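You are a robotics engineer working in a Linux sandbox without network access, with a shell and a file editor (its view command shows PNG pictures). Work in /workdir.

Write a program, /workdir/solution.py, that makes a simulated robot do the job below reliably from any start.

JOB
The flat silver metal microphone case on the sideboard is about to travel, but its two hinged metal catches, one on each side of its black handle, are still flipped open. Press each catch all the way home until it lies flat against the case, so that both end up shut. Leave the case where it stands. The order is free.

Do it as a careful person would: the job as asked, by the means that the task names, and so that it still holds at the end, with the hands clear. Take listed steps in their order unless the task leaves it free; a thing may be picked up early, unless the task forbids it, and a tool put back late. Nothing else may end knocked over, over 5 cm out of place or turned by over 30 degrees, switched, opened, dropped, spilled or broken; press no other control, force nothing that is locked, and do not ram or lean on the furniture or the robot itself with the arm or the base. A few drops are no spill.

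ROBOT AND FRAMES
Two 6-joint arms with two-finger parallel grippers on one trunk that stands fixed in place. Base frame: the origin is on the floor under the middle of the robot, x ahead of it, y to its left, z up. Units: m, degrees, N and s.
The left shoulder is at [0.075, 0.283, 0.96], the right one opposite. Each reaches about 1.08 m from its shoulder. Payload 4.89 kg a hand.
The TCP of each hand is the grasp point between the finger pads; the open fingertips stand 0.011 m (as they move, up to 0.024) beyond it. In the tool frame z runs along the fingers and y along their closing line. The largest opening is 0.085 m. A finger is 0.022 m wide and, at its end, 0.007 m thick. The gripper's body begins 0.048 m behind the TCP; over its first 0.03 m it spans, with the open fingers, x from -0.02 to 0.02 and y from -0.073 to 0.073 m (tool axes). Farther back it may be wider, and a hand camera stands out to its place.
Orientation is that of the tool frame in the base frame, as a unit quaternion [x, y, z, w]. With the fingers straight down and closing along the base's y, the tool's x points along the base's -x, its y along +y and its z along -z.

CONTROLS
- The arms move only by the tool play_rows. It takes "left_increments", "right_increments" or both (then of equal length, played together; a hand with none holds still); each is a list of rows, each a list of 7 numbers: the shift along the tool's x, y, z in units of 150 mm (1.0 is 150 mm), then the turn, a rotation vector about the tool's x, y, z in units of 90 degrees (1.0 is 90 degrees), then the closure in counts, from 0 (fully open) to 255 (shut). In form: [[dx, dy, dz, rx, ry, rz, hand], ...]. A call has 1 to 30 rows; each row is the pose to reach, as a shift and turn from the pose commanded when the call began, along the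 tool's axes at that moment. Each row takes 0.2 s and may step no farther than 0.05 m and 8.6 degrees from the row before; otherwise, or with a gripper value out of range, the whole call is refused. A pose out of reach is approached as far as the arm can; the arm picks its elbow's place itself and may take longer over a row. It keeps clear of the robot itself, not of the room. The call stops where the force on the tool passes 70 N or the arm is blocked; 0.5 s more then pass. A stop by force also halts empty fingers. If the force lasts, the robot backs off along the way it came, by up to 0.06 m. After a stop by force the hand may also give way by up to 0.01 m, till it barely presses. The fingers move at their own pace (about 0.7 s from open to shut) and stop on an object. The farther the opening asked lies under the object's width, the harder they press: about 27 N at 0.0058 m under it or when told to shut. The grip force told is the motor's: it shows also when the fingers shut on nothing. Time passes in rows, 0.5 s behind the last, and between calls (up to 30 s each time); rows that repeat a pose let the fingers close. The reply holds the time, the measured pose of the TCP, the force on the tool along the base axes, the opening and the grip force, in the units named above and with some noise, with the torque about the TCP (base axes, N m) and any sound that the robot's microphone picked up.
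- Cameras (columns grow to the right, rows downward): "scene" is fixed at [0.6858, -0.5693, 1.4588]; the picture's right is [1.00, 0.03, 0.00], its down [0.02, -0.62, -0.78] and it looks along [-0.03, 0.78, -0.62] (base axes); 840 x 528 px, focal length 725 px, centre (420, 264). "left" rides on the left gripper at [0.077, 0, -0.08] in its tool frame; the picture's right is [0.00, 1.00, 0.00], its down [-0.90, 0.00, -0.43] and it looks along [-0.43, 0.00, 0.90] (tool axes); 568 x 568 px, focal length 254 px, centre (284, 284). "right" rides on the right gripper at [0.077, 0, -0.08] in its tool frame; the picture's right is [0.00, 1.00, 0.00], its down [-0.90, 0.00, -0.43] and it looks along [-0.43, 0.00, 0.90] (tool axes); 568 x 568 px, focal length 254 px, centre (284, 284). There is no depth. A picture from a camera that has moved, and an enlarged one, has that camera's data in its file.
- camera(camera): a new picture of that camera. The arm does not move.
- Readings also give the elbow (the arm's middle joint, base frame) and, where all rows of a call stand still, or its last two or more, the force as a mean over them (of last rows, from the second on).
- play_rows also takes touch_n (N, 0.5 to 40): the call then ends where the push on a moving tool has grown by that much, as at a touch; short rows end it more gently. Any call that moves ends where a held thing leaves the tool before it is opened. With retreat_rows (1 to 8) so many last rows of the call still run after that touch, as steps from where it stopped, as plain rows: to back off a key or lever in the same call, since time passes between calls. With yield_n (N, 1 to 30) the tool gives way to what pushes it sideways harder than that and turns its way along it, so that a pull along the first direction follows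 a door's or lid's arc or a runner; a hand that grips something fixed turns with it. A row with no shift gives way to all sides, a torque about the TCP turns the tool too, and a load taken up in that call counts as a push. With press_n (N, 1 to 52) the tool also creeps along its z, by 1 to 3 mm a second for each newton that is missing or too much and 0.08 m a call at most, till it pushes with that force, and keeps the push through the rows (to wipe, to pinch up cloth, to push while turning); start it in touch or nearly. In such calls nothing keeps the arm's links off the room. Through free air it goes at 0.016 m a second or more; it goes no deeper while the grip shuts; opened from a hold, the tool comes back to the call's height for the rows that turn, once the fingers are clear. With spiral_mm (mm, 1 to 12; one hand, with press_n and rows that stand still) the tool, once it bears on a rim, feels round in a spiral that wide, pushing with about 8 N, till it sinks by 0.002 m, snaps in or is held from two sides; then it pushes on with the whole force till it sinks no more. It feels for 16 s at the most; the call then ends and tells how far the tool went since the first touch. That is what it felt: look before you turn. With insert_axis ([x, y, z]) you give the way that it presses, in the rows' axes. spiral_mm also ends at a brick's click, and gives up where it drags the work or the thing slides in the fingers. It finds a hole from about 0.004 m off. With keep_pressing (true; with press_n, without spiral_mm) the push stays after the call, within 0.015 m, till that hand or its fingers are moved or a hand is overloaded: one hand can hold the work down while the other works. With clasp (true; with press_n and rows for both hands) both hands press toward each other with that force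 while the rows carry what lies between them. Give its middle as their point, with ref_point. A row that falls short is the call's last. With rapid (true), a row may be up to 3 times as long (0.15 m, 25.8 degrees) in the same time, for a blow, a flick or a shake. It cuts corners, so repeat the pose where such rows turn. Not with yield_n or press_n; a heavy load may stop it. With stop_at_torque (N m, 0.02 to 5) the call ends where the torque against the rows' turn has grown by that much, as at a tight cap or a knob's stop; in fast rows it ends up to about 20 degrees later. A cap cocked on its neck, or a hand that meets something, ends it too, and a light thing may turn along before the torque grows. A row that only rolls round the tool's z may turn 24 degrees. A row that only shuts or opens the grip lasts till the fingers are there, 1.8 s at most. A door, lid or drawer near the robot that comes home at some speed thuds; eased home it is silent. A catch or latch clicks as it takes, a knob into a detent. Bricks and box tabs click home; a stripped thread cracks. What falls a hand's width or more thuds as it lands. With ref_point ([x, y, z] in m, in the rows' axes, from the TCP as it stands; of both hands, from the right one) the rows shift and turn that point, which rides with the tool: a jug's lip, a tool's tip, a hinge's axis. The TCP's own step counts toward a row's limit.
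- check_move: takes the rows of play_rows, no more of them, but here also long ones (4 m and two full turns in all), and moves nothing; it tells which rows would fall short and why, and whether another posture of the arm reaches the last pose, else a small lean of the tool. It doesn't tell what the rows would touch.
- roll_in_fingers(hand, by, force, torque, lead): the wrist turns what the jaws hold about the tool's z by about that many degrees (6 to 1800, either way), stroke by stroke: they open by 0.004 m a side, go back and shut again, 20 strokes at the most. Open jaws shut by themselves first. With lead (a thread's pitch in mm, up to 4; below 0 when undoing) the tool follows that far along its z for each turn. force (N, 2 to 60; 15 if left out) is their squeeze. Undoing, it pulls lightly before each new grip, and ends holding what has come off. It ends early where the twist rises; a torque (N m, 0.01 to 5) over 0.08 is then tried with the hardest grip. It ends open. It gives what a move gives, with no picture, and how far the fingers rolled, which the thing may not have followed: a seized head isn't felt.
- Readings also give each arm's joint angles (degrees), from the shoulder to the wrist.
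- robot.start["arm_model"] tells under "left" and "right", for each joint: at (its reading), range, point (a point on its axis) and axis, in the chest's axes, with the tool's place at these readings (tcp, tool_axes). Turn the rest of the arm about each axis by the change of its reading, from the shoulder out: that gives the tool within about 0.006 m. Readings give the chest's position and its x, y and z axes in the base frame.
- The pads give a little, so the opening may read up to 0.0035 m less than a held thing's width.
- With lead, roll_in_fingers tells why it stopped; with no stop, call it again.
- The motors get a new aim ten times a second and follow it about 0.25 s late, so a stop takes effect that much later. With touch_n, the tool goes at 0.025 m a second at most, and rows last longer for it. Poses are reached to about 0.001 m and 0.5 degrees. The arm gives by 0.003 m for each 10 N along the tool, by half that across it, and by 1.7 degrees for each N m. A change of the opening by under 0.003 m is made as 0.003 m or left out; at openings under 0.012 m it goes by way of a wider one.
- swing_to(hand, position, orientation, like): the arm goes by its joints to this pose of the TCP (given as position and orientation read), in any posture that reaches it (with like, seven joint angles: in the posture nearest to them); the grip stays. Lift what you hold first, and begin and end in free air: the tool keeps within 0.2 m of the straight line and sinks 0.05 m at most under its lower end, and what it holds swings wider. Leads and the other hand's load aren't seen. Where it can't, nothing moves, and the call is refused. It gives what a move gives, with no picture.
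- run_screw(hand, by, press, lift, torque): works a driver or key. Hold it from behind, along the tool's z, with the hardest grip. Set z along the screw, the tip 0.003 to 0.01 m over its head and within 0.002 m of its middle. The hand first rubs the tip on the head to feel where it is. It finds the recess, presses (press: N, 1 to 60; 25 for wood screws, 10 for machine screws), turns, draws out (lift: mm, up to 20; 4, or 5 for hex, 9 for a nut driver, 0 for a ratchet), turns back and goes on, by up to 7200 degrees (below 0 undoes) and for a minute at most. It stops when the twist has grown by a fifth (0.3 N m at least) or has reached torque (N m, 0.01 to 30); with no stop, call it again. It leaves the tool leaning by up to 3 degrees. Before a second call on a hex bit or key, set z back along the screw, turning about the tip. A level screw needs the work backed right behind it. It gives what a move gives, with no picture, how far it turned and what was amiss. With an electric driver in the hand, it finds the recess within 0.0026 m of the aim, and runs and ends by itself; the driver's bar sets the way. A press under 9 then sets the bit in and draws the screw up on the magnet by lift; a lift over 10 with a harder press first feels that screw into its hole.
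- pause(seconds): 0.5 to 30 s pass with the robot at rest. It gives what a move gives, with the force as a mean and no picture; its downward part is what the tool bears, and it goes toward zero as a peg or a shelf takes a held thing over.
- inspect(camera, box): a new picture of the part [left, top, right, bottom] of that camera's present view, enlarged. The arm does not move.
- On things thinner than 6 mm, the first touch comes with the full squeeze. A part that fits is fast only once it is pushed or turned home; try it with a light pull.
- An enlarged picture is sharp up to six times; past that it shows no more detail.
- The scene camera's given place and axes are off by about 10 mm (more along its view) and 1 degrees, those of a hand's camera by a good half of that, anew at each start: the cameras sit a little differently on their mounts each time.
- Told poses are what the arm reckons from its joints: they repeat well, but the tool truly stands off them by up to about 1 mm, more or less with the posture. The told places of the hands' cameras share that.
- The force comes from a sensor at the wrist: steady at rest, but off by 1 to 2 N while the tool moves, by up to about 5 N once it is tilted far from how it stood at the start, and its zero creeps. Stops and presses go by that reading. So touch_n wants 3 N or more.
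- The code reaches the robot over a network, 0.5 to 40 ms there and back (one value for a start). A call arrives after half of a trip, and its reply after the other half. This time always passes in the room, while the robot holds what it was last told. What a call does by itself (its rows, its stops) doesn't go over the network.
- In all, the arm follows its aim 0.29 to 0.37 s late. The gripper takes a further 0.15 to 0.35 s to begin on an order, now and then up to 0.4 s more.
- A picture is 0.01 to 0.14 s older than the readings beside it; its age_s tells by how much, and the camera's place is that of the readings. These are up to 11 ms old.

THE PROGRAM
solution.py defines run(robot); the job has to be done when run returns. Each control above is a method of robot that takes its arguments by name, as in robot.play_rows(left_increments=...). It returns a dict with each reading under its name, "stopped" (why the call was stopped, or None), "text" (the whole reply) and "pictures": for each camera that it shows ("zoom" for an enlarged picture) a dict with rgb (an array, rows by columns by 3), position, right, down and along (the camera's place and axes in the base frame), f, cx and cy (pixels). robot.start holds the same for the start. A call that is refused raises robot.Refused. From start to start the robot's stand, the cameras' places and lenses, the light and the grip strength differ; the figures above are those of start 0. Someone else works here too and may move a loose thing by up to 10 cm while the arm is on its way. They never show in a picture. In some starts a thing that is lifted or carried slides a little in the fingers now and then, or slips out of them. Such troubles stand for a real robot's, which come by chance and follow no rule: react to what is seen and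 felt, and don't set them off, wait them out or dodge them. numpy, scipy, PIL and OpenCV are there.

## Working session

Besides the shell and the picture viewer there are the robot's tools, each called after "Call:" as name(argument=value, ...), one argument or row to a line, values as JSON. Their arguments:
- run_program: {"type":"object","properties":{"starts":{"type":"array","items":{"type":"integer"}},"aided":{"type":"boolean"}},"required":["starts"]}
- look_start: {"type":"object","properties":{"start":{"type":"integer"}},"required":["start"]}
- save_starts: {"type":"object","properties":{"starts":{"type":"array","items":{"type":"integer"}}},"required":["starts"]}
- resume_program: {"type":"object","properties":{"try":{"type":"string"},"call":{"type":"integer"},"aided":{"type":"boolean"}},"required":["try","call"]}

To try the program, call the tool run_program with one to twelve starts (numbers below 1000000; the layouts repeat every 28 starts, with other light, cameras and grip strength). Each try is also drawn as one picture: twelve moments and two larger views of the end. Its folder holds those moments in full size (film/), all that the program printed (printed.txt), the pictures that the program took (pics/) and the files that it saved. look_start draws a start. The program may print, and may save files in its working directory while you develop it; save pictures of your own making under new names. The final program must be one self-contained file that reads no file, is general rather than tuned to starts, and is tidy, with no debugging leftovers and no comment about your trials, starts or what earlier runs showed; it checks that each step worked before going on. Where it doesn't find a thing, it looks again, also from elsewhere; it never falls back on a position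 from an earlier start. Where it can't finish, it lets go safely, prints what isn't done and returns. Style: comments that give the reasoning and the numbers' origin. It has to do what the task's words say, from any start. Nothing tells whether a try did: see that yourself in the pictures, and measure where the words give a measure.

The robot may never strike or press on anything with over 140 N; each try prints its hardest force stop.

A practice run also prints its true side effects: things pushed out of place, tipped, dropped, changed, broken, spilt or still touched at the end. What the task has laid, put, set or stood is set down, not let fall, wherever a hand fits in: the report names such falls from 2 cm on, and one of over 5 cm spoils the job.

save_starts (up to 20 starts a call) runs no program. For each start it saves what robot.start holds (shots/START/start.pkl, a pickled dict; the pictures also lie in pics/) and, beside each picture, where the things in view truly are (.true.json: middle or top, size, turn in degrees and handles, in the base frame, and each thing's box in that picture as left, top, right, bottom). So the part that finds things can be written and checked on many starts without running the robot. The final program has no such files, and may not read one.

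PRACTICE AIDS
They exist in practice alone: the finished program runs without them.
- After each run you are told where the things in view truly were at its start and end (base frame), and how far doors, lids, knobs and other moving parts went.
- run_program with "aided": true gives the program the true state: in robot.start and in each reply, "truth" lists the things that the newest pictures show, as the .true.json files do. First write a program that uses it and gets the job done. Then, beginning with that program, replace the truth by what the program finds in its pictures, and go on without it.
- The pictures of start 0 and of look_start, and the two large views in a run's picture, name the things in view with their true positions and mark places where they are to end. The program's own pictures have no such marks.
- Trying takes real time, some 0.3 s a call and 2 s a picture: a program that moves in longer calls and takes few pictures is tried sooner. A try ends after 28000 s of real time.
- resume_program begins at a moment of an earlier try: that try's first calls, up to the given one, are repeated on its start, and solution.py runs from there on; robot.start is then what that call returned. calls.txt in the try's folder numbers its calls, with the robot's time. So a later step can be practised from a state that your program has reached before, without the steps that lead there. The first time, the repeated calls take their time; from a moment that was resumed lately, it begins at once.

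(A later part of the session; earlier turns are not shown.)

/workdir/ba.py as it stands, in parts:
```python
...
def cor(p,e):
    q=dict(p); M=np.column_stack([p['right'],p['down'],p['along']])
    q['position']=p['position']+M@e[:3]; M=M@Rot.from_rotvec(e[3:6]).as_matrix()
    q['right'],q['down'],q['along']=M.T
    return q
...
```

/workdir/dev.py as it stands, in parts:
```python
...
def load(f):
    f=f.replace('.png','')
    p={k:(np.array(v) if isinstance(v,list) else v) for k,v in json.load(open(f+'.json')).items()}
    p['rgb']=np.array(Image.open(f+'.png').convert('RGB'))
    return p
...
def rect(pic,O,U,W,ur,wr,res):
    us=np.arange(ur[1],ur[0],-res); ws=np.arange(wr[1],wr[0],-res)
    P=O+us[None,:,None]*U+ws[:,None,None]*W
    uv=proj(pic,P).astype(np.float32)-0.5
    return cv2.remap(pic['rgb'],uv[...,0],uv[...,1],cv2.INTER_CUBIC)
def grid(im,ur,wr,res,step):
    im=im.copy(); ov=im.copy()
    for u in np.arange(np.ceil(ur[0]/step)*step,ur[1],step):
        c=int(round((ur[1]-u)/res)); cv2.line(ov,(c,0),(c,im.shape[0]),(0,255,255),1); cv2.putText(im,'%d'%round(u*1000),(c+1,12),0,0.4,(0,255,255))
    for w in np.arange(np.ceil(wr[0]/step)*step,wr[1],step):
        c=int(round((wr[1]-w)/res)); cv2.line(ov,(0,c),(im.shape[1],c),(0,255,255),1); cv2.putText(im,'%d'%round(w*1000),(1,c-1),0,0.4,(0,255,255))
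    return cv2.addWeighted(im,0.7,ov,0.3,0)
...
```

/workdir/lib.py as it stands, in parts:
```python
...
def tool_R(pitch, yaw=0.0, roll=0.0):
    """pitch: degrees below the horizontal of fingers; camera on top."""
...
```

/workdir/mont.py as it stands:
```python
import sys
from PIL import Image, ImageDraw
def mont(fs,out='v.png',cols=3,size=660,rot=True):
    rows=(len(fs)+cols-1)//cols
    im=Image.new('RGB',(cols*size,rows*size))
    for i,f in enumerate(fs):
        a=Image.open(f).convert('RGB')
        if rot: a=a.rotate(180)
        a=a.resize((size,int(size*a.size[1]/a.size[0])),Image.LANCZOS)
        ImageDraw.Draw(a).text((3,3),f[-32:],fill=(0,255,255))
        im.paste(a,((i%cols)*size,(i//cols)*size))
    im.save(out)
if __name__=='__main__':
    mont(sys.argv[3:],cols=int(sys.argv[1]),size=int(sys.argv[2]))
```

Call:
run_program(
  starts=[0,1,2,5,7,12],
  aided=true,
)

```text
start 0: the program ran to its end; ended at 46 s after 36 calls; force stops 0; side effects: none; picture: runs/007_start0/film.png
truly, at the start (base frame, m): microphone case left catch middle [0.672, 0.124, 0.85], turned to 70.0 degrees (shut 0.0, open 70.0); microphone case right catch middle [0.673, -0.104, 0.851], turned to 70.0 degrees (shut 0.0, open 70.0); paint brush middle [0.658, 0.269, 0.812], turned -86.0 degrees; spray bottle trigger middle [0.943, 0.404, 1.025], turned to -0.0 degrees (shut 0.0, open 20.0); tumbler middle [0.795, 0.5, 0.846], turned -90.0 degrees; dusting cloth middle [0.808, 0.288, 0.801], its own corners [[0.703, 0.386, 0.801], [0.708, 0.189, 0.801], [0.906, 0.193, 0.801], [0.902, 0.39, 0.802]], 100% lying open; lid middle [0.935, 0.52, 1.01], turned -90.0 degrees; spray bottle middle [0.955, 0.37, 0.935], turned -70.0 degrees; marker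 pen middle [0.665, -0.3, 0.809], turned -86.0 degrees; water bottle middle [0.935, 0.52, 0.906], turned -90.0 degrees; pen middle [0.7, -0.3, 0.805], turned -95.0 degrees; headphone cord middle [0.711, -0.215, 0.803]; sponge middle [0.955, 0.23, 0.816]; headphone plug middle [0.825, -0.29, 0.806], turned 180.0 degrees; microphone case lid middle [0.822, -0.01, 0.9], turned to -0.0 degrees (shut 0.0, open 100.0); microphone case middle [0.803, -0.011, 0.839], turned -90.0 degrees
truly, at the end (base frame, m): microphone case left catch middle [0.672, 0.108, 0.87], turned to 0.0 degrees (shut 0.0, open 70.0); microphone case right catch middle [0.674, -0.12, 0.871], turned to 0.0 degrees (shut 0.0, open 70.0); marker pen middle [0.665, -0.3, 0.809], turned -86.0 degrees; headphone cord middle [0.711, -0.215, 0.803]; pen middle [0.7, -0.3, 0.805], turned -95.0 degrees
truly, parts that move: microphone case left catch turns from 0 (shut) to 70 (open) degrees: 70 at the start, -0 to 70 on the way, 0 at the end; microphone case right catch turns from 0 (shut) to 70 (open) degrees: 70 at the start, -0 to 70 on the way, 0 at the end; spray bottle trigger turns from 0 (shut) to 20 (open) degrees: -0 at the start, -0 to -0 on the way, -0 at the end; microphone case lid turns from 0 (shut) to 100 (open) degrees: -0 at the start, -0 to -0 on the way, -0 at the end; top sideboard drawer slides from 0 (shut) to 308 (open) mm: 0 at the start, 0 to 0 on the way, 0 at the end
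None
right 26.0 [-0.   0.9 -0.3] [0.4 0.2 0.2]
right 25.0 [-0.2  1.1 -0.4] [0.3 0.5 0.3]
right 24.0 [ 0.   2.9 -0.6] [0.4 1.3 0.3]
right 23.0 [ 0.1  5.  -0.8] [0.4 1.6 0.4]
None
left 26.0 [-0.2  0.2 -0.8] [1.1 0.9 0.3]
left 25.0 [-0.2  0.9 -0. ] [0.8 0.8 0.5]
left 24.0 [-0.1  1.7  0. ] [0.8 0.7 0.5]
left 23.0 [ 0.   3.4 -0.1] [0.7 1.5 0.4]

start 1: the program ran to its end; ended at 46 s after 35 calls; force stops 0; side effects: none; picture: runs/007_start1/film.png
truly, at the start (base frame, m): microphone case left catch middle [0.722, 0.074, 0.85], turned to 70.0 degrees (shut 0.0, open 70.0); microphone case right catch middle [0.723, -0.154, 0.851], turned to 70.0 degrees (shut 0.0, open 70.0); paint brush middle [0.708, 0.219, 0.812], turned -86.0 degrees; marker pen middle [0.715, -0.35, 0.809], turned -86.0 degrees; headphone cord middle [0.761, -0.265, 0.803]; pen middle [0.75, -0.35, 0.805], turned -95.0 degrees; microphone case lid middle [0.872, -0.06, 0.9], turned to -0.0 degrees (shut 0.0, open 100.0); dusting cloth middle [0.858, 0.238, 0.801], its own corners [[0.753, 0.336, 0.801], [0.758, 0.139, 0.801], [0.956, 0.143, 0.801], [0.952, 0.34, 0.802]], 100% lying open; headphone plug middle [0.875, -0.34, 0.806], turned 180.0 degrees; microphone case middle [0.853, -0.061, 0.839], turned -90.0 degrees
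truly, at the end (base frame, m): microphone case left catch middle [0.723, 0.059, 0.87], turned to 0.0 degrees (shut 0.0, open 70.0); microphone case right catch middle [0.724, -0.169, 0.871], turned to 0.0 degrees (shut 0.0, open 70.0); marker pen middle [0.715, -0.35, 0.809], turned -86.0 degrees; headphone cord middle [0.761, -0.265, 0.803]; pen middle [0.75, -0.35, 0.805], turned -95.0 degrees
truly, parts that move: microphone case left catch turns from 0 (shut) to 70 (open) degrees: 70 at the start, -0 to 70 on the way, 0 at the end; microphone case right catch turns from 0 (shut) to 70 (open) degrees: 70 at the start, -0 to 70 on the way, 0 at the end; microphone case lid turns from 0 (shut) to 100 (open) degrees: -0 at the start, -0 to -0 on the way, -0 at the end; top sideboard drawer slides from 0 (shut) to 308 (open) mm: 0 at the start, 0 to 0 on the way, 0 at the end; spray bottle trigger turns from 0 (shut) to 20 (open) degrees: -0 at the start, -0 to -0 on the way, -0 at the end
None
right 26.0 [0.4 1.  0.2] [-0.  -0.1 -0.1]
right 25.0 [0.3 1.7 0.9] [ 0.1  0.1 -0. ]
right 24.0 [0.2 3.5 0.5] [0.1 0.7 0.1]
None
left 26.0 [ 0.4  0.5 -0.3] [ 0.8  0.5 -0.1]
left 25.0 [-0.8  0.2 -0.3] [ 0.1  0.2 -0.2]
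left 24.0 [-0.4  1.6 -0.5] [ 0.1  0.7 -0.2]
left 23.0 [-0.6  4.1 -0.9] [-0.2  1.3 -0.1]

start 2: the program ran to its end; ended at 46 s after 36 calls; force stops 0; side effects: none; picture: runs/007_start2/film.png
truly, at the start (base frame, m): microphone case left catch middle [0.722, 0.124, 0.85], turned to 70.0 degrees (shut 0.0, open 70.0); microphone case right catch middle [0.723, -0.104, 0.851], turned to 70.0 degrees (shut 0.0, open 70.0); paint brush middle [0.708, 0.269, 0.812], turned -86.0 degrees; marker pen middle [0.715, -0.3, 0.809], turned -86.0 degrees; pen middle [0.75, -0.3, 0.805], turned -95.0 degrees; headphone cord middle [0.761, -0.215, 0.803]; dusting cloth middle [0.858, 0.288, 0.801], its own corners [[0.753, 0.386, 0.801], [0.758, 0.189, 0.801], [0.956, 0.193, 0.801], [0.952, 0.39, 0.802]], 100% lying open; headphone plug middle [0.875, -0.29, 0.806], turned 180.0 degrees; microphone case lid middle [0.872, -0.01, 0.9], turned to -0.0 degrees (shut 0.0, open 100.0); microphone case middle [0.853, -0.011, 0.839], turned -90.0 degrees; tumbler middle [0.845, 0.5, 0.846], turned -90.0 degrees; spray bottle middle [1.005, 0.37, 0.935], turned -70.0 degrees; notebook middle [0.96, -0.43, 0.806], turned -86.0 degrees
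truly, at the end (base frame, m): microphone case left catch middle [0.723, 0.109, 0.87], turned to 0.0 degrees (shut 0.0, open 70.0); microphone case right catch middle [0.724, -0.119, 0.871], turned to 0.0 degrees (shut 0.0, open 70.0); marker pen middle [0.715, -0.3, 0.809], turned -86.0 degrees; headphone cord middle [0.761, -0.215, 0.803]; pen middle [0.75, -0.3, 0.805], turned -95.0 degrees
truly, parts that move: microphone case left catch turns from 0 (shut) to 70 (open) degrees: 70 at the start, -0 to 70 on the way, 0 at the end; microphone case right catch turns from 0 (shut) to 70 (open) degrees: 70 at the start, -0 to 70 on the way, 0 at the end; microphone case lid turns from 0 (shut) to 100 (open) degrees: -0 at the start, -0 to -0 on the way, -0 at the end; top sideboard drawer slides from 0 (shut) to 308 (open) mm: 0 at the start, 0 to 0 on the way, 0 at the end; spray bottle trigger turns from 0 (shut) to 20 (open) degrees: -0 at the start, -0 to -0 on the way, -0 at the end
None
right 26.0 [ 0.1  0.9 -0.2] [ 0.3  0.9 -0. ]
right 25.0 [0.2 0.8 0.3] [-0.1  0.7 -0.3]
right 24.0 [-0.6  1.6  0.1] [-0.1  1.1 -0.1]
right 23.0 [ 0.4  3.5 -0. ] [-0.5  1.6 -0. ]
None
left 26.0 [-0.3  0.9 -0.3] [-0.6  0.3  0.2]
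left 25.0 [-1.1  1.2 -0.4] [-0.4  0.4 -0.1]
left 24.0 [-1.4  2.1 -0.4] [-0.3  0.9  0.1]
left 23.0 [-0.3  3.9 -0.8] [-0.9  1.4  0.2]

start 5: the program ran to its end; ended at 49 s after 37 calls; force stops 0; side effects: none; picture: runs/007_start5/film.png
truly, at the start (base frame, m): microphone case left catch middle [0.722, 0.124, 0.85], turned to 70.0 degrees (shut 0.0, open 70.0); microphone case right catch middle [0.723, -0.104, 0.851], turned to 70.0 degrees (shut 0.0, open 70.0); paint brush middle [0.708, 0.269, 0.812], turned -86.0 degrees; dusting cloth middle [0.858, 0.288, 0.801], its own corners [[0.753, 0.386, 0.801], [0.758, 0.189, 0.801], [0.956, 0.193, 0.801], [0.952, 0.39, 0.802]], 100% lying open; microphone case lid middle [0.872, -0.01, 0.9], turned to -0.0 degrees (shut 0.0, open 100.0); marker pen middle [0.715, -0.3, 0.809], turned -86.0 degrees; headphone cord middle [0.761, -0.215, 0.803]; spray bottle trigger middle [0.993, 0.404, 1.025], turned to -0.0 degrees (shut 0.0, open 20.0); pen middle [0.75, -0.3, 0.805], turned -95.0 degrees; microphone case middle [0.853, -0.011, 0.839], turned -90.0 degrees; tumbler middle [0.845, 0.5, 0.846], turned -90.0 degrees; spray bottle middle [1.005, 0.37, 0.935], turned -70.0 degrees
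truly, at the end (base frame, m): microphone case left catch middle [0.722, 0.108, 0.87], turned to 0.0 degrees (shut 0.0, open 70.0); microphone case right catch middle [0.724, -0.12, 0.871], turned to 0.0 degrees (shut 0.0, open 70.0); marker pen middle [0.715, -0.3, 0.809], turned -86.0 degrees; headphone cord middle [0.761, -0.215, 0.803]; pen middle [0.75, -0.3, 0.805], turned -95.0 degrees
truly, parts that move: microphone case left catch turns from 0 (shut) to 70 (open) degrees: 70 at the start, -0 to 70 on the way, 0 at the end; microphone case right catch turns from 0 (shut) to 70 (open) degrees: 70 at the start, -0 to 70 on the way, 0 at the end; microphone case lid turns from 0 (shut) to 100 (open) degrees: -0 at the start, -0 to -0 on the way, -0 at the end; spray bottle trigger turns from 0 (shut) to 20 (open) degrees: -0 at the start, -0 to -0 on the way, -0 at the end; top sideboard drawer slides from 0 (shut) to 308 (open) mm: 0 at the start, 0 to 0 on the way, 0 at the end
None
right 26.0 [-0.2  0.4 -0.2] [-0.5  0.4 -0. ]
right 25.0 [-1.1  1.1  0.3] [-0.2  0.2  0.3]
right 24.0 [0.  2.2 0.1] [-0.4  0.7  0.3]
right 23.0 [-1.3  3.8 -0.1] [-0.3  1.4  0.2]
None
left 26.0 [ 0.2  0.5 -0.6] [-0.4  1.1 -0.5]
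left 25.0 [-1.1  0.9 -0.2] [-0.1  0.6 -0. ]
left 24.0 [ 0.1  0.8 -0.4] [-0.5  0.6 -0.1]
left 23.0 [-1.1  2.8 -0.6] [-0.5  1.4 -0.1]
left 22.0 [-0.6  4.8 -1. ] [-0.9  2.1 -0.2]

start 7: the program ran to its end; ended at 47 s after 36 calls; force stops 0; side effects: none; picture: runs/007_start7/film.png
truly, at the start (base frame, m): microphone case left catch middle [0.722, 0.074, 0.85], turned to 70.0 degrees (shut 0.0, open 70.0); microphone case right catch middle [0.723, -0.154, 0.851], turned to 70.0 degrees (shut 0.0, open 70.0); paint brush middle [0.708, 0.219, 0.812], turned -86.0 degrees; marker pen middle [0.715, -0.35, 0.809], turned -86.0 degrees; headphone cord middle [0.761, -0.265, 0.803]; pen middle [0.75, -0.35, 0.805], turned -95.0 degrees; dusting cloth middle [0.858, 0.238, 0.801], its own corners [[0.753, 0.336, 0.801], [0.758, 0.139, 0.801], [0.956, 0.143, 0.801], [0.952, 0.34, 0.802]], 100% lying open; microphone case lid middle [0.872, -0.06, 0.9], turned to -0.0 degrees (shut 0.0, open 100.0); headphone plug middle [0.875, -0.34, 0.806], turned 180.0 degrees; tumbler middle [0.845, 0.45, 0.846], turned -90.0 degrees; microphone case middle [0.853, -0.061, 0.839], turned -90.0 degrees; spray bottle middle [1.005, 0.32, 0.935], turned -70.0 degrees
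truly, at the end (base frame, m): microphone case left catch middle [0.722, 0.058, 0.87], turned to 0.0 degrees (shut 0.0, open 70.0); microphone case right catch middle [0.724, -0.17, 0.871], turned to 0.0 degrees (shut 0.0, open 70.0); marker pen middle [0.715, -0.35, 0.809], turned -86.0 degrees; headphone cord middle [0.761, -0.265, 0.803]; pen middle [0.75, -0.35, 0.805], turned -95.0 degrees
truly, parts that move: microphone case left catch turns from 0 (shut) to 70 (open) degrees: 70 at the start, -0 to 70 on the way, 0 at the end; microphone case right catch turns from 0 (shut) to 70 (open) degrees: 70 at the start, -0 to 70 on the way, 0 at the end; microphone case lid turns from 0 (shut) to 100 (open) degrees: -0 at the start, -0 to -0 on the way, -0 at the end; top sideboard drawer slides from 0 (shut) to 308 (open) mm: 0 at the start, 0 to 0 on the way, 0 at the end; spray bottle trigger turns from 0 (shut) to 20 (open) degrees: -0 at the start, -0 to -0 on the way, -0 at the end
None
right 26.0 [-0.4  0.7 -0. ] [-0.   0.6  0.3]
right 25.0 [-0.1  1.2  0.2] [-0.2  0.5  0.4]
right 24.0 [0.1 2.  0.3] [-0.   1.   0.2]
right 23.0 [0.2 3.  0.2] [-0.1  1.7  0.1]
None
left 26.0 [ 0.1  1.  -0.9] [0.3 0.5 0.4]
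left 25.0 [ 0.2  1.3 -0.4] [0.3 0.7 0.7]
left 24.0 [ 0.4  2.9 -0.9] [0.1 1.2 0.4]
left 23.0 [ 0.2  4.7 -1.2] [-0.3  1.7  0.3]

start 12: the program ran to its end; ended at 45 s after 36 calls; force stops 0; side effects: none; picture: runs/007_start12/film.png
truly, at the start (base frame, m): microphone case left catch middle [0.722, 0.075, 0.85], turned to 70.0 degrees (shut 0.0, open 70.0); microphone case right catch middle [0.723, -0.153, 0.851], turned to 70.0 degrees (shut 0.0, open 70.0); paint brush middle [0.708, 0.22, 0.812], turned -86.0 degrees; marker pen middle [0.715, -0.35, 0.809], turned -86.0 degrees; headphone cord middle [0.761, -0.265, 0.803]; pen middle [0.75, -0.35, 0.805], turned -95.0 degrees; dusting cloth middle [0.858, 0.238, 0.801], its own corners [[0.753, 0.336, 0.801], [0.757, 0.139, 0.801], [0.956, 0.143, 0.801], [0.951, 0.34, 0.802]], 100% lying open; tumbler middle [0.845, 0.45, 0.846], turned -90.0 degrees; microphone case lid middle [0.872, -0.06, 0.9], turned to -0.0 degrees (shut 0.0, open 100.0); spray bottle trigger middle [0.992, 0.354, 1.025], turned to -0.0 degrees (shut 0.0, open 20.0)
truly, at the end (base frame, m): microphone case left catch middle [0.721, 0.058, 0.87], turned to 0.0 degrees (shut 0.0, open 70.0); microphone case right catch middle [0.724, -0.17, 0.871], turned to 0.0 degrees (shut 0.0, open 70.0); marker pen middle [0.715, -0.35, 0.809], turned -86.0 degrees; headphone cord middle [0.761, -0.265, 0.803]; pen middle [0.75, -0.35, 0.805], turned -95.0 degrees
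truly, parts that move: microphone case left catch turns from 0 (shut) to 70 (open) degrees: 70 at the start, -0 to 70 on the way, 0 at the end; microphone case right catch turns from 0 (shut) to 70 (open) degrees: 70 at the start, -0 to 70 on the way, 0 at the end; microphone case lid turns from 0 (shut) to 100 (open) degrees: -0 at the start, -0 to -0 on the way, -0 at the end; spray bottle trigger turns from 0 (shut) to 20 (open) degrees: -0 at the start, -0 to -0 on the way, -0 at the end; top sideboard drawer slides from 0 (shut) to 308 (open) mm: 0 at the start, 0 to 0 on the way, 0 at the end
None
right 26.0 [ 0.4  0.1 -0.1] [ 0.2  0.  -0.3]
right 25.0 [0.4 1.6 0.2] [ 0.2  0.6 -0.2]
right 24.0 [0.4 2.5 0. ] [ 0.2  1.5 -0.3]
right 23.0 [-0.5  4.6  0.2] [ 0.5  1.9 -0.1]
None
left 26.0 [0.3 1.6 0. ] [ 0.2  0.3 -0.2]
left 25.0 [-0.1  1.7  0.5] [ 0.2  0.1 -0.1]
left 24.0 [0.  2.8 0.1] [ 0.2  0.7 -0.2]
left 23.0 [ 0.5  5.2 -0.7] [-0.6  0.8 -0.4]
```

```bash
cd /workdir; ls runs/007_start0/pics/*.png; python3 - <<'E'
import glob
from mont import mont
fs=[]
for s in [0,1,2,5,7,12]:
    g=sorted(f for f in glob.glob(f'runs/007_start{s}/pics/*.png') if '/000_' not in f)
    fs+=[g[i] for i in (0,1,2,3,5,6)]
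mont(fs,cols=6,size=330)
E
```

```text
runs/007_start0/pics/000_left.png
runs/007_start0/pics/000_right.png
runs/007_start0/pics/000_scene.png
runs/007_start0/pics/003_right.png
runs/007_start0/pics/004_zoom.png
runs/007_start0/pics/007_zoom.png
runs/007_start0/pics/009_zoom.png
runs/007_start0/pics/023_zoom.png
runs/007_start0/pics/025_zoom.png
runs/007_start0/pics/039_zoom.png
runs/007_start0/pics/041_zoom.png
runs/007_start0/pics/043_right.png
```

View /workdir/v.png

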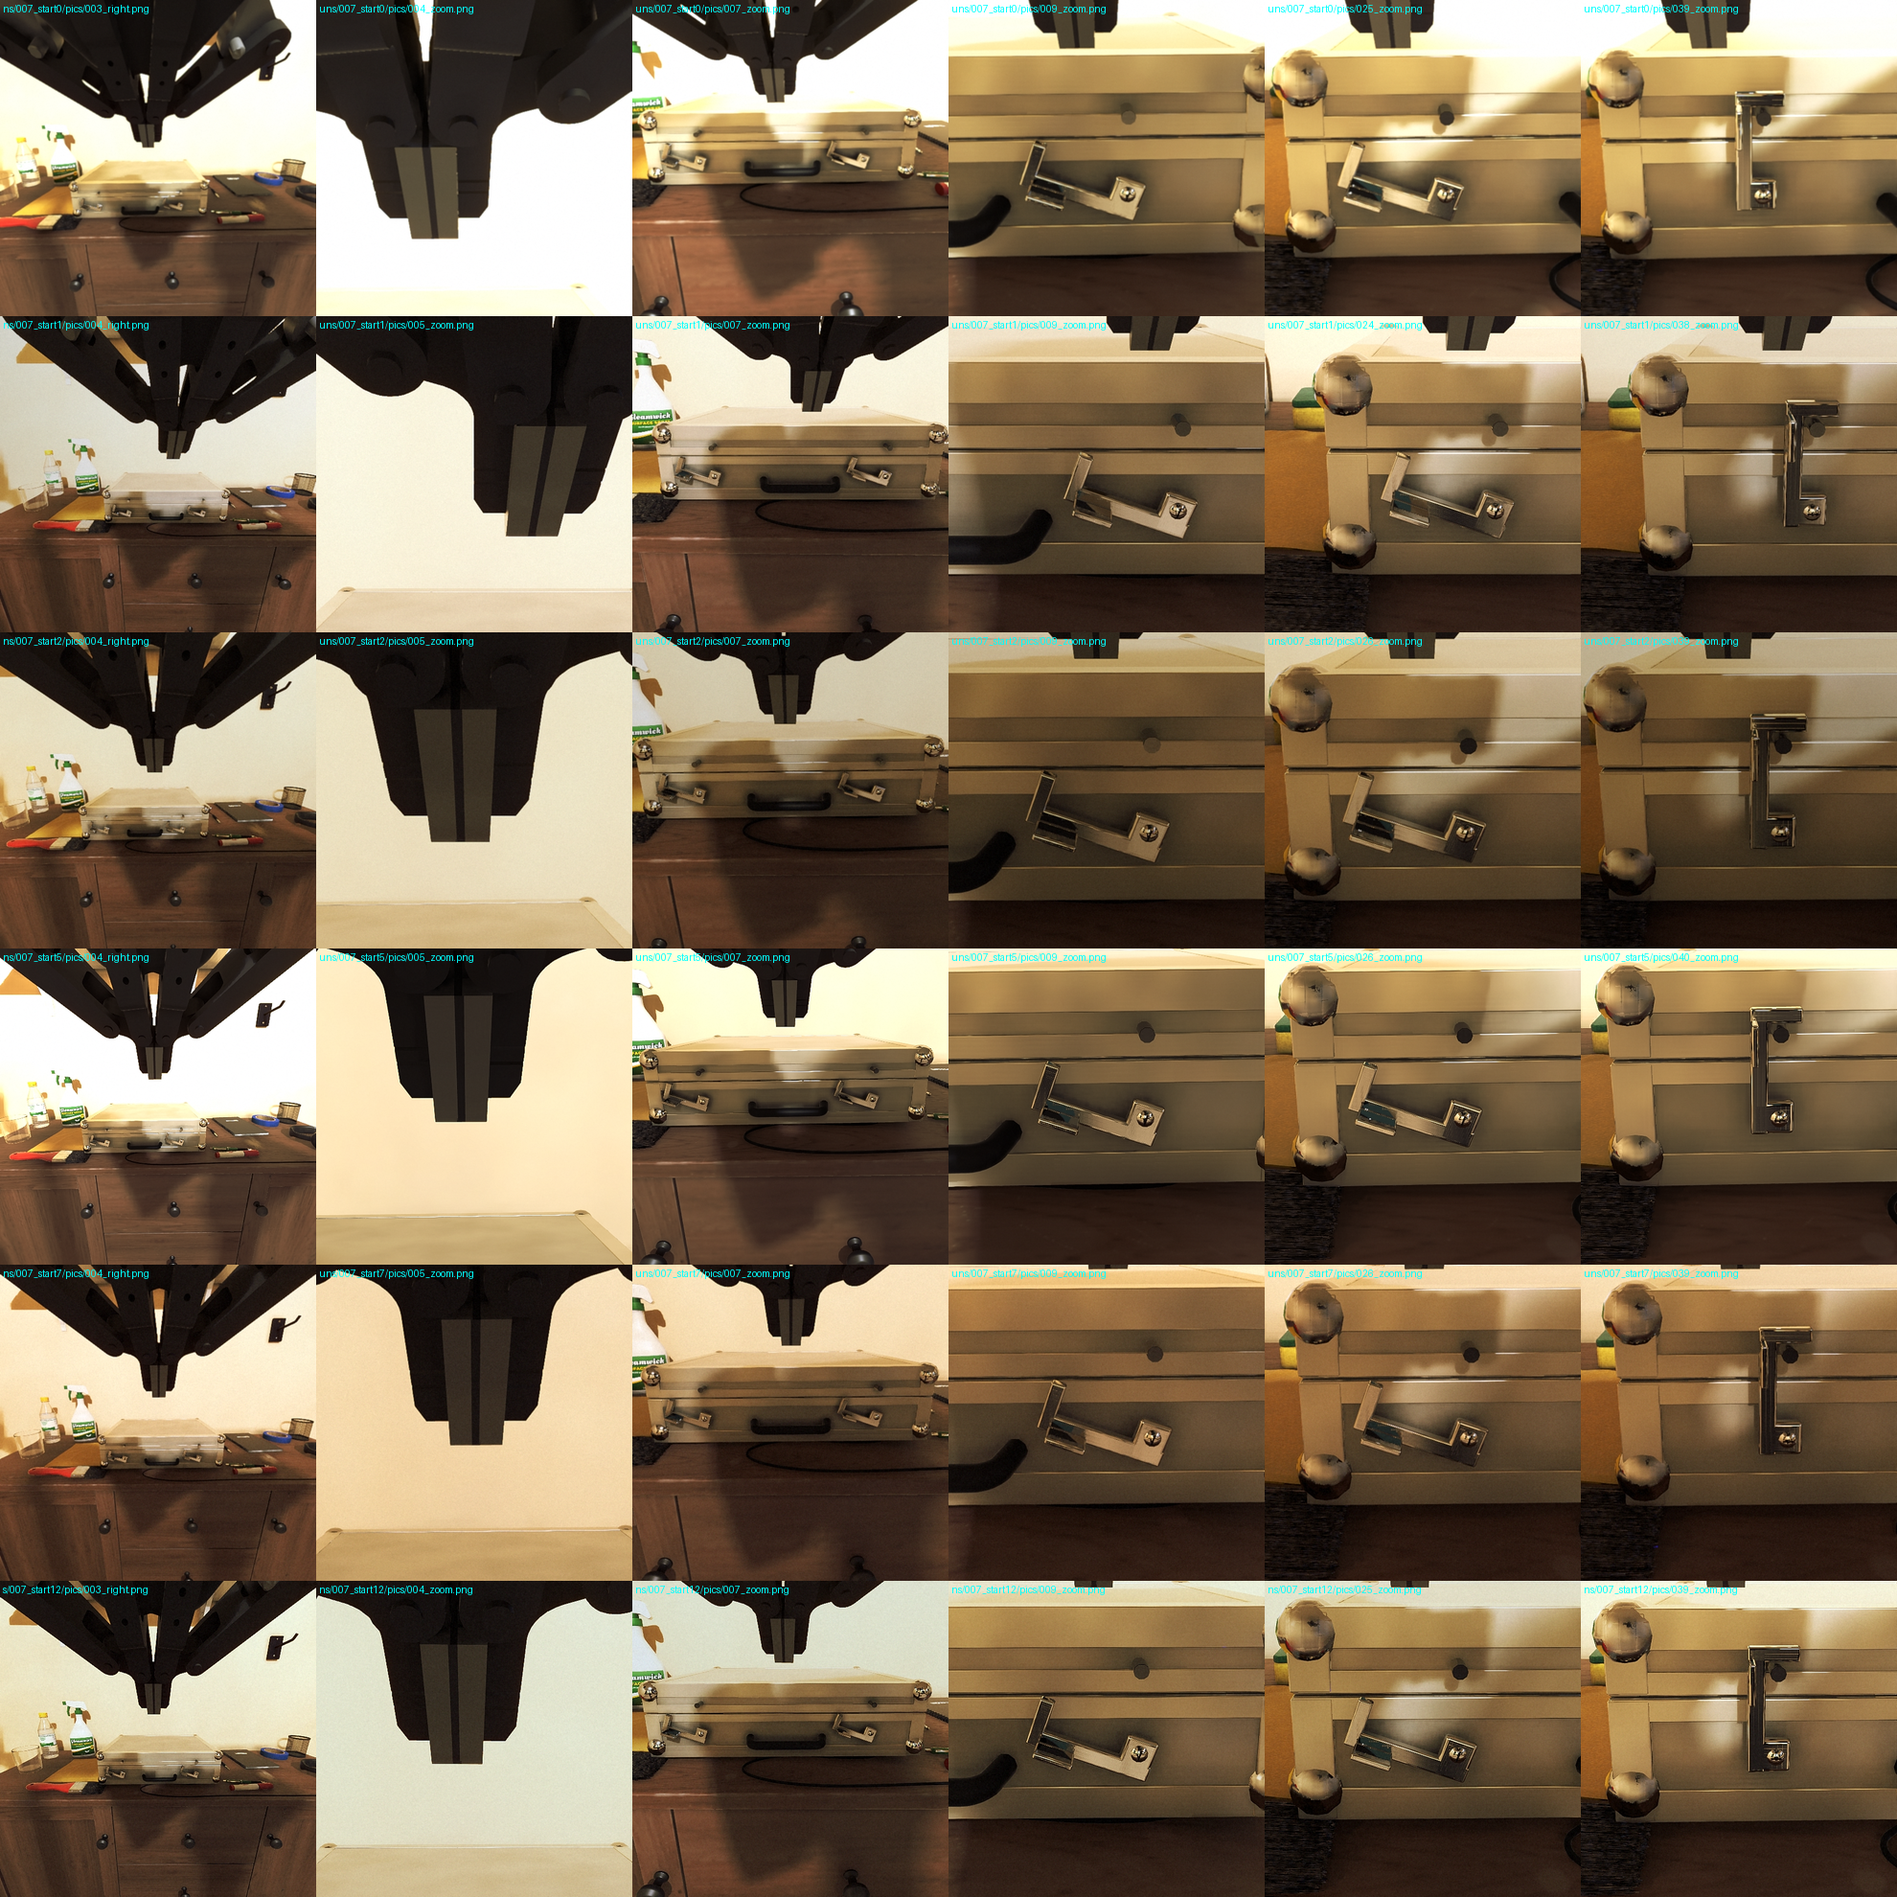

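```bash
cd /workdir; python3 - <<'E'
from dev import *
from ba import cor,e
from lib import *
import pickle,glob
p=cor(load('runs/004_start6/pics/026_zoom'),e)
R=tool_R(45,roll=180); tcp=np.array([0.672-0.15,-0.011,0.865])
ur=(-.03,.03);wr=(-.03,.035);r=1e-4
a=grid(rect(p,tcp+R@[0.011,0,0],R[:,1],R[:,2],ur,wr,r),ur,wr,r,.005)
a=(255*(a/255)**0.6).astype(np.uint8)
p=cor(load('runs/006_start6/pics/023_zoom'),e)
ur=(-.08,.08);wr=(-.02,.045+0.065);r=2e-4
b=grid(rect(p,np.array([0.6785,-0.011,0.8393]),np.array([0,1.,0]),np.array([-1,0,0.03]),ur,wr,r),ur,wr,r,.005)
h=min(len(a),len(b))
Image.fromarray(np.hstack([a[:h],b[:h]])).save('v.png')
for s in range(28):
    d=pickle.load(open(f'shots/{s}/start.pkl','rb')); R=Rot.from_quat(d['right_orientation']).as_matrix(); p=d['pictures']['right']
    print(s,np.round(R.T@(p['position']-d['right_position']),4),np.round(R.T@p['along'],3),np.round(R.T@p['right'],3),p['f'],p['rgb'].shape)
E
```

```text
0 [ 0.0769 -0.0011 -0.0799] [-0.43  -0.     0.903] [-0.002  1.    -0.   ] 254.5 (568, 568, 3)
1 [ 0.0762  0.0002 -0.0801] [-0.43  -0.001  0.903] [-0.001  1.     0.001] 254.5 (568, 568, 3)
2 [ 0.0778 -0.0012 -0.0806] [-0.431  0.002  0.902] [ 0.001  1.    -0.002] 254.5 (568, 568, 3)
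3 [ 0.0775  0.001  -0.0804] [-0.43  -0.001  0.903] [-0.002  1.     0.   ] 254.5 (568, 568, 3)
4 [ 0.0763 -0.0006 -0.0806] [-0.431 -0.     0.902] [-0.001  1.    -0.   ] 254.5 (568, 568, 3)
5 [ 0.0759 -0.0002 -0.0803] [-0.431 -0.     0.902] [-0.  1.  0.] 254.5 (568, 568, 3)
6 [ 0.0772 -0.0005 -0.0803] [-0.429 -0.002  0.903] [-0.002  1.     0.001] 254.5 (568, 568, 3)
7 [ 0.0778  0.0001 -0.0803] [-0.431 -0.     0.902] [0. 1. 0.] 254.5 (568, 568, 3)
8 [ 0.0766  0.0007 -0.0803] [-0.429 -0.001  0.903] [0.002 1.    0.002] 254.5 (568, 568, 3)
9 [ 0.0768  0.0008 -0.0802] [-0.43   0.001  0.903] [ 0.001  1.    -0.001] 254.5 (568, 568, 3)
10 [ 0.077   0.0006 -0.0807] [-0.429 -0.002  0.903] [0.    1.    0.002] 254.5 (568, 568, 3)
11 [ 0.0775  0.0006 -0.0803] [-0.429  0.001  0.903] [ 0.     1.    -0.001] 254.5 (568, 568, 3)
12 [ 0.0776  0.0004 -0.0802] [-0.43   0.001  0.903] [-0.     1.    -0.001] 254.5 (568, 568, 3)
13 [ 0.076  -0.0014 -0.0802] [-0.43   0.     0.903] [-0.  1. -0.] 254.5 (568, 568, 3)
14 [ 0.0762  0.0005 -0.0804] [-0.431  0.     0.902] [-0.001  1.    -0.001] 254.5 (568, 568, 3)
15 [ 0.0773  0.001  -0.0807] [-0.43  -0.001  0.903] [0.    1.    0.001] 254.5 (568, 568, 3)
16 [ 0.0762 -0.0005 -0.0802] [-0.43  -0.     0.903] [-0.  1.  0.] 254.5 (568, 568, 3)
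17 [ 0.0778 -0.0002 -0.0805] [-0.432 -0.001  0.902] [0.001 1.    0.002] 254.5 (568, 568, 3)
18 [ 0.0762 -0.0001 -0.0802] [-0.43  -0.001  0.903] [-0.001  1.     0.   ] 254.5 (568, 568, 3)
19 [ 0.0779 -0.0007 -0.0804] [-0.431  0.001  0.903] [ 0.001  1.    -0.001] 254.5 (568, 568, 3)
20 [ 0.0771  0.0011 -0.0806] [-0.43  -0.002  0.903] [0.    1.    0.002] 254.5 (568, 568, 3)
21 [ 0.0762 -0.0007 -0.0804] [-0.43  -0.     0.903] [0.001 1.    0.001] 254.5 (568, 568, 3)
22 [ 0.0771  0.0008 -0.0802] [-0.43  -0.001  0.903] [-0.     1.     0.001] 254.5 (568, 568, 3)
23 [ 0.0765 -0.0005 -0.0801] [-0.432  0.     0.902] [0. 1. 0.] 254.5 (568, 568, 3)
24 [ 0.0709 -0.0001 -0.0701] [-0.429  0.002  0.903] [ 0.002  1.    -0.002] 254.5 (568, 568, 3)
25 [ 0.0761 -0.0005 -0.0805] [-0.43  -0.     0.903] [0. 1. 0.] 254.5 (568, 568, 3)
26 [ 0.0768  0.0006 -0.0807] [-0.432 -0.     0.902] [-0.  1.  0.] 254.5 (568, 568, 3)
27 [ 0.0767  0.0006 -0.0803] [-0.43   0.     0.902] [-0.  1. -0.] 254.5 (568, 568, 3)
```

View /workdir/v.png

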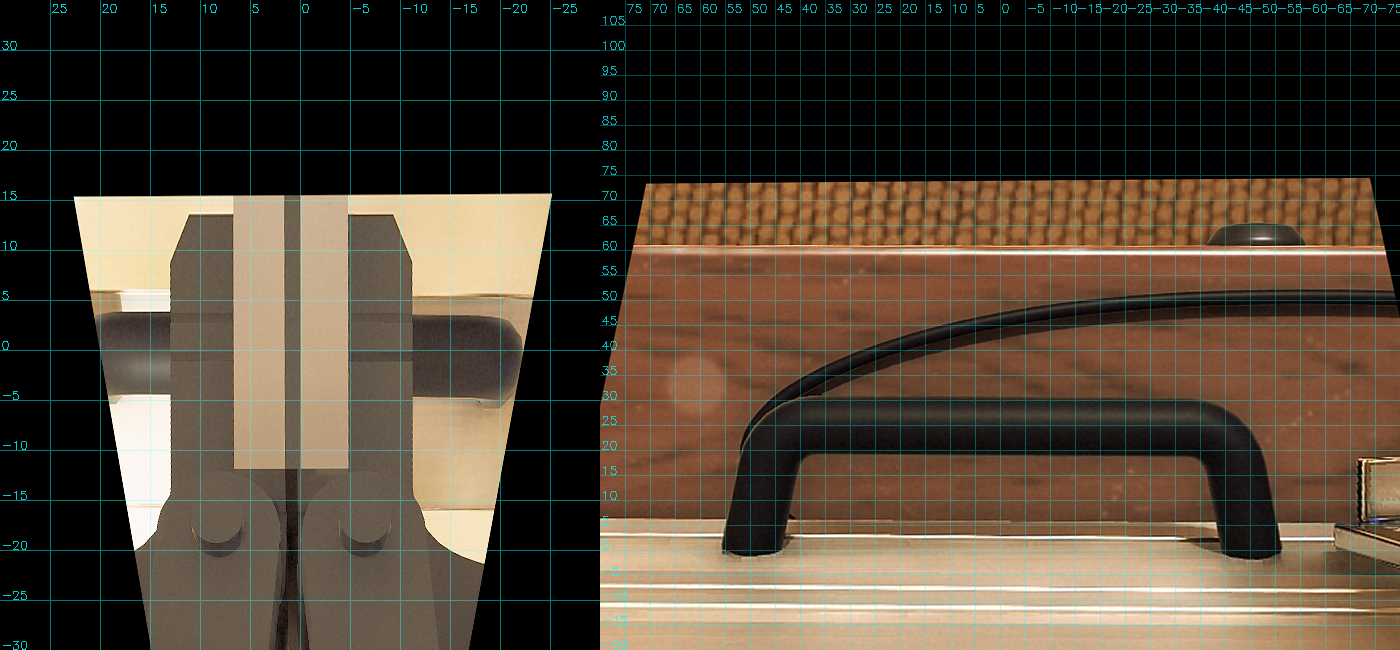

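```bash
cd /workdir; cat > vis.py <<'E'
import cv2
import numpy as np
from scipy.optimize import minimize
from scipy.spatial.transform import Rotation

MM = 0.001


def turn(axis, degrees):
    return Rotation.from_euler(axis, degrees, degrees=True).as_matrix()


def unit(v):
    return v / np.linalg.norm(v, axis=-1, keepdims=True)


def line(corners, step, radius=0.0, signed=False):
    rows = []
    corners = np.array(corners, float)
    for a, b in zip(corners[:-1], corners[1:]):
        count = max(1, round(np.linalg.norm(b - a) / step))
        for k in range(count):
            rows.append([*(a + (b - a) * (k + 0.5) / count) * MM, *unit(b - a), radius * MM, signed])
    return np.array(rows)


def ring(centre, radius, count):
    angles = np.linspace(0, 2 * np.pi, count, endpoint=False)
    return np.array([[*np.array(centre) * MM, np.cos(t), np.sin(t), 0, radius * MM, 0] for t in angles])


D = dict(w0=-39.5, w1=-22, w2=13.3, w3=24.3, w4=36.3, w5=46.5, w6=64.5, ue=190, ui=171,
         hw=-10, hn=24.5, hr=5.8, hu0=50, hu1=47, hu2=39, pw=39.5, pn=11.5, bu=180, bw0=-24, bw1=53, bn=-3, br=12,
         plate=7.0, a0=-7.2, a1=7.2, a2=44, a3=50.3, b0=-12.6, b1=-5.8, b2=6.8, b3=8.8, piv=114,
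         ta0=28.5, ta1=45.5, tn=13, tb=-11.5)


def front_outline(step, D=D):
    g = type('g', (), D)
    parts = [line([(-165, w, 0), (165, w, 0)], 3 * step) for w in (g.w0, g.w1, g.w2, g.w3, g.w4, g.w5, g.w6)]
    for side in (-1, 1):
        parts += [line([(side * u, -10, 0), (side * u, 40, 0)], step) for u in (g.ue, g.ui)]
        parts += [ring((side * g.bu, w, g.bn), g.br, round(40 / step)) for w in (g.bw0, g.bw1)]
        parts.append(ring((side * g.piv, g.pw, g.pn), 3.4, round(24 / step)))
    half = [(g.hu0, g.hw, 0), (g.hu1, g.hw, g.hn - 6), (g.hu2, g.hw, g.hn)]
    tube = half + [(-u, w, n) for u, w, n in half[::-1]]
    parts += [line(way, step, g.hr, True) for way in (tube, tube[::-1])]
    return np.vstack(parts)


def hook_outline(D=D):
    g = type('g', (), D)
    shape = [(g.a0, g.b0), (g.ta0, g.b0)]
    shape2 = [(g.a3, g.b0), (g.a3, g.b3), (g.a2, g.b3), (g.a2, g.b1), (g.a1, g.b1), (g.a1, g.b2), (g.a0, g.b2), (g.a0, g.b0)]
    parts = [line([(-b, a, g.plate) for a, b in s], 1.5) for s in (shape, shape2)]
    parts.append(line([(-g.tb, g.ta0, g.plate + g.tn), (-g.tb, g.ta1, g.plate + g.tn)], 1.5))
    parts.append(ring((0, 0, g.plate + 0.5), 3.7, 12))
    return np.vstack(parts)


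def hook_at(side, angle, D=D):
    edges = hook_outline(D)
    spin = turn('z', -angle)
    edges[:, :3] = edges[:, :3] @ spin.T + [side * D['piv'] * MM, 0, 0]
    edges[:, 3:6] = edges[:, 3:6] @ spin.T
    return edges


F = dict(py=5.75, z0=-12, z1=25.0, by=12.1, bz0=-12, bz1=8.7, bz2=13.5, by2=10.2, bx=11)


def finger_outline(F=F):
    g = type('g', (), F)
    half = [(g.bx, g.by, g.bz0), (g.bx, g.by, g.bz1), (g.bx, g.by2, g.bz2), (g.bx, g.py, g.bz2)]
    mirror = [(x, -y, z) for x, y, z in half[::-1]]
    tip = [(11, g.py, g.bz2 + 1), (11, g.py, g.z1), (11, -g.py, g.z1), (11, -g.py, g.bz2 + 1)]
    pad = [(11, g.py, g.bz2 - 1), (11, g.py, g.z0), (11, -g.py, g.z0), (11, -g.py, g.bz2 - 1)]
    return np.vstack([line(way[::-1], 1.0, signed=True) for way in (half, mirror, tip, pad)])


class View:
    def __init__(self, picture, offset=np.zeros(3)):
        self.axes = np.array([picture[k] for k in ('right', 'down', 'along')], float)
        self.place = np.array(picture['position'], float) + offset @ self.axes
        self.f, self.centre = picture['f'], np.array([picture['cx'], picture['cy']]) - 0.5
        self.grey = np.log(picture['rgb'].astype(np.float32).mean(axis=2) + 20)
        smooth = cv2.GaussianBlur(self.grey, (0, 0), 0.7)
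        slope = (cv2.Sobel(smooth, cv2.CV_32F, 1, 0) + 1j * cv2.Sobel(smooth, cv2.CV_32F, 0, 1)) / 8
        size = np.abs(slope) + 1e-6
        strength = size / (size + 0.04)
        once, twice = strength * slope / size, strength * (slope / size) ** 2
        self.field = np.dstack([once.real, once.imag, twice.real, twice.imag]).astype(np.float32)
        self.blurred = {}

    def pixels(self, points):
        seen = (points - self.place) @ self.axes.T
        return self.centre + self.f * seen[..., :2] / seen[..., 2:]

    def ray(self, pixel):
        return unit(np.append((pixel - self.centre) / self.f, 1) @ self.axes)

    def project(self, edges, axes, origins):
        axes = self.axes @ axes
        points = edges[:, :3] @ axes.transpose(0, 2, 1) + ((origins - self.place) @ self.axes.T)[:, None]
        normal = unit(np.cross(edges[:, 3:6] @ axes.transpose(0, 2, 1), points))
        points = points + edges[:, 6:7] * normal
        pixels = self.centre + self.f * points[..., :2] / np.maximum(points[..., 2:], 0.01)
        return pixels.astype(np.float32), unit(normal[..., :2])

    def support(self, edges, axes, origins, blur):
        if blur not in self.blurred:
            self.blurred[blur] = (cv2.GaussianBlur(self.field, (0, 0), blur)
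                                  - cv2.GaussianBlur(self.field, (0, 0), 4 * blur))
        pixels, normal = self.project(edges, axes, origins)
        found = cv2.remap(self.blurred[blur], pixels, None, cv2.INTER_LINEAR)
        c, s = normal[..., 0], normal[..., 1]
        return np.where(edges[:, 7] > 0, found[..., 0] * c + found[..., 1] * s,
                        found[..., 2] * (c * c - s * s) + found[..., 3] * 2 * c * s)

    def score(self, edges, axes, origins, blur):
        return np.concatenate([self.support(edges, axes[k:k + 1000], origins[k:k + 1000], blur).mean(axis=1)
                               for k in range(0, len(origins), 1000)])


def climb(view, edges, axes, origin, blurs, rotate=True):
    centre = edges[:, :3].mean(axis=0)
    pixel = np.linalg.norm(origin + axes @ centre - view.place) / view.f
    size = 6 if rotate else 3

    def poses(x):
        x = np.pad(x, ((0, 0), (0, 6 - size))) * pixel
        turned = axes @ Rotation.from_rotvec(x[:, 3:] / [0.03, 0.05, 0.1]).as_matrix()
        return turned, origin + (x[:, :3] * [1, 1, 2]) @ view.axes + (axes - turned) @ centre

    def loss(x, blur):
        steps = 0.3 * np.vstack([np.zeros(size), np.eye(size), -np.eye(size)])
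        s = -30 * view.score(edges, *poses(x + steps), blur)
        return s[0], (s[1:size + 1] - s[size + 1:]) / 0.6

    x = np.zeros(size)
    for blur in blurs:
        best = minimize(loss, x, args=(blur,), jac=True, method='L-BFGS-B', options={'maxiter': 40, 'ftol': 1e-5})
        x = best.x
    turned, moved = poses(x[None])
    return -best.fun / 30, turned[0], moved[0]


def best_fit(view, edges, axes, origins, blurs, rotate=True, tries=4):
    scores = view.score(edges, axes, origins, blurs[0])
    return max((climb(view, edges, axes[k], origins[k], blurs, rotate) for k in np.argsort(-scores)[:tries]),
               key=lambda fit: fit[0])


def grid(*ranges):
    return np.stack(np.meshgrid(*ranges), axis=-1).reshape(-1, len(ranges))


FACING = np.array([[0, 0, -1], [1, 0, 0], [0, 1, 0]], float) * [-1, 1, 1]
E
cat > devvis.py <<'E'
from vis import *
from dev import load
from PIL import Image
import glob,pickle
def overlay(pic,view,edges,axes,origin,scale=1,rot=True):
    im=cv2.resize(pic['rgb'],None,fx=scale,fy=scale,interpolation=cv2.INTER_CUBIC)
    im=(255*(im/255)**0.7).astype(np.uint8)
    px,n=view.project(edges,axes[None],origin[None])
    for p,nn,e in zip((px[0]+.5)*scale-.5,n[0],edges):
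        cv2.circle(im,(int(p[0]*16),int(p[1]*16)),16,(0,255,255),-1,cv2.LINE_AA,4)
        if e[7]>0: cv2.line(im,(int(p[0]),int(p[1])),(int(p[0]+4*nn[0]),int(p[1]+4*nn[1])),(255,0,0))
    return im[::-1,::-1] if rot else im
def tile(ims,cols,out='v.png'):
    while len(ims)%cols: ims.append(ims[0]*0)
    Image.fromarray(np.vstack([np.hstack(ims[i:i+cols]) for i in range(0,len(ims),cols)])).save(out)
def getrun(d):
    log,T=pickle.load(open(d+'/log.pkl','rb'))
    g=sorted(f for f in glob.glob(d+'/pics/*.png') if '/000_' not in f)
    return {l[0]:(load(f),l) for l,f in zip(log,g)},T
E
cat > t1.py <<'E'
from devvis import *
import time
ims=[]
for d in sorted(glob.glob('runs/007_*')):
    P,T=getrun(d); pic,l=P['tips']
    v=View(pic); E=finger_outline(); t=time.time()
    R=Rotation.from_quat(l[4]).as_matrix(); p=np.array(l[3])
    sh=grid(np.arange(-20,21,1.),np.arange(-20,21,1.),np.arange(-18,19,6.))*MM
    s,_,o=best_fit(v,E[::2],np.repeat(R[None],len(sh),0),p+sh@v.axes,(6,),False)
    s,_,o=climb(v,E,R,o,(3,1.5),False)
    print(d,round(s,3),np.round(v.axes@(p-o)*1000,1),time.time()-t)
    ims.append(overlay(pic,v,E,R,o))
tile(ims,3)
E
python3 t1.py
```

```text
runs/007_start0 0.269 [ -7.7   4.9 -15.6] 0.28206324577331543
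runs/007_start1 0.207 [12.3  1.7 -3. ] 0.262462854385376
runs/007_start12 0.278 [-3.7 -6.  -3.5] 0.25900793075561523
runs/007_start2 0.358 [-1.3  1.4 12.4] 0.257901668548584
runs/007_start5 0.349 [-2.1 -8.1 -3.6] 0.2491745948791504
runs/007_start7 0.379 [ 0.4 -6.   0.7] 0.2610437870025635
```

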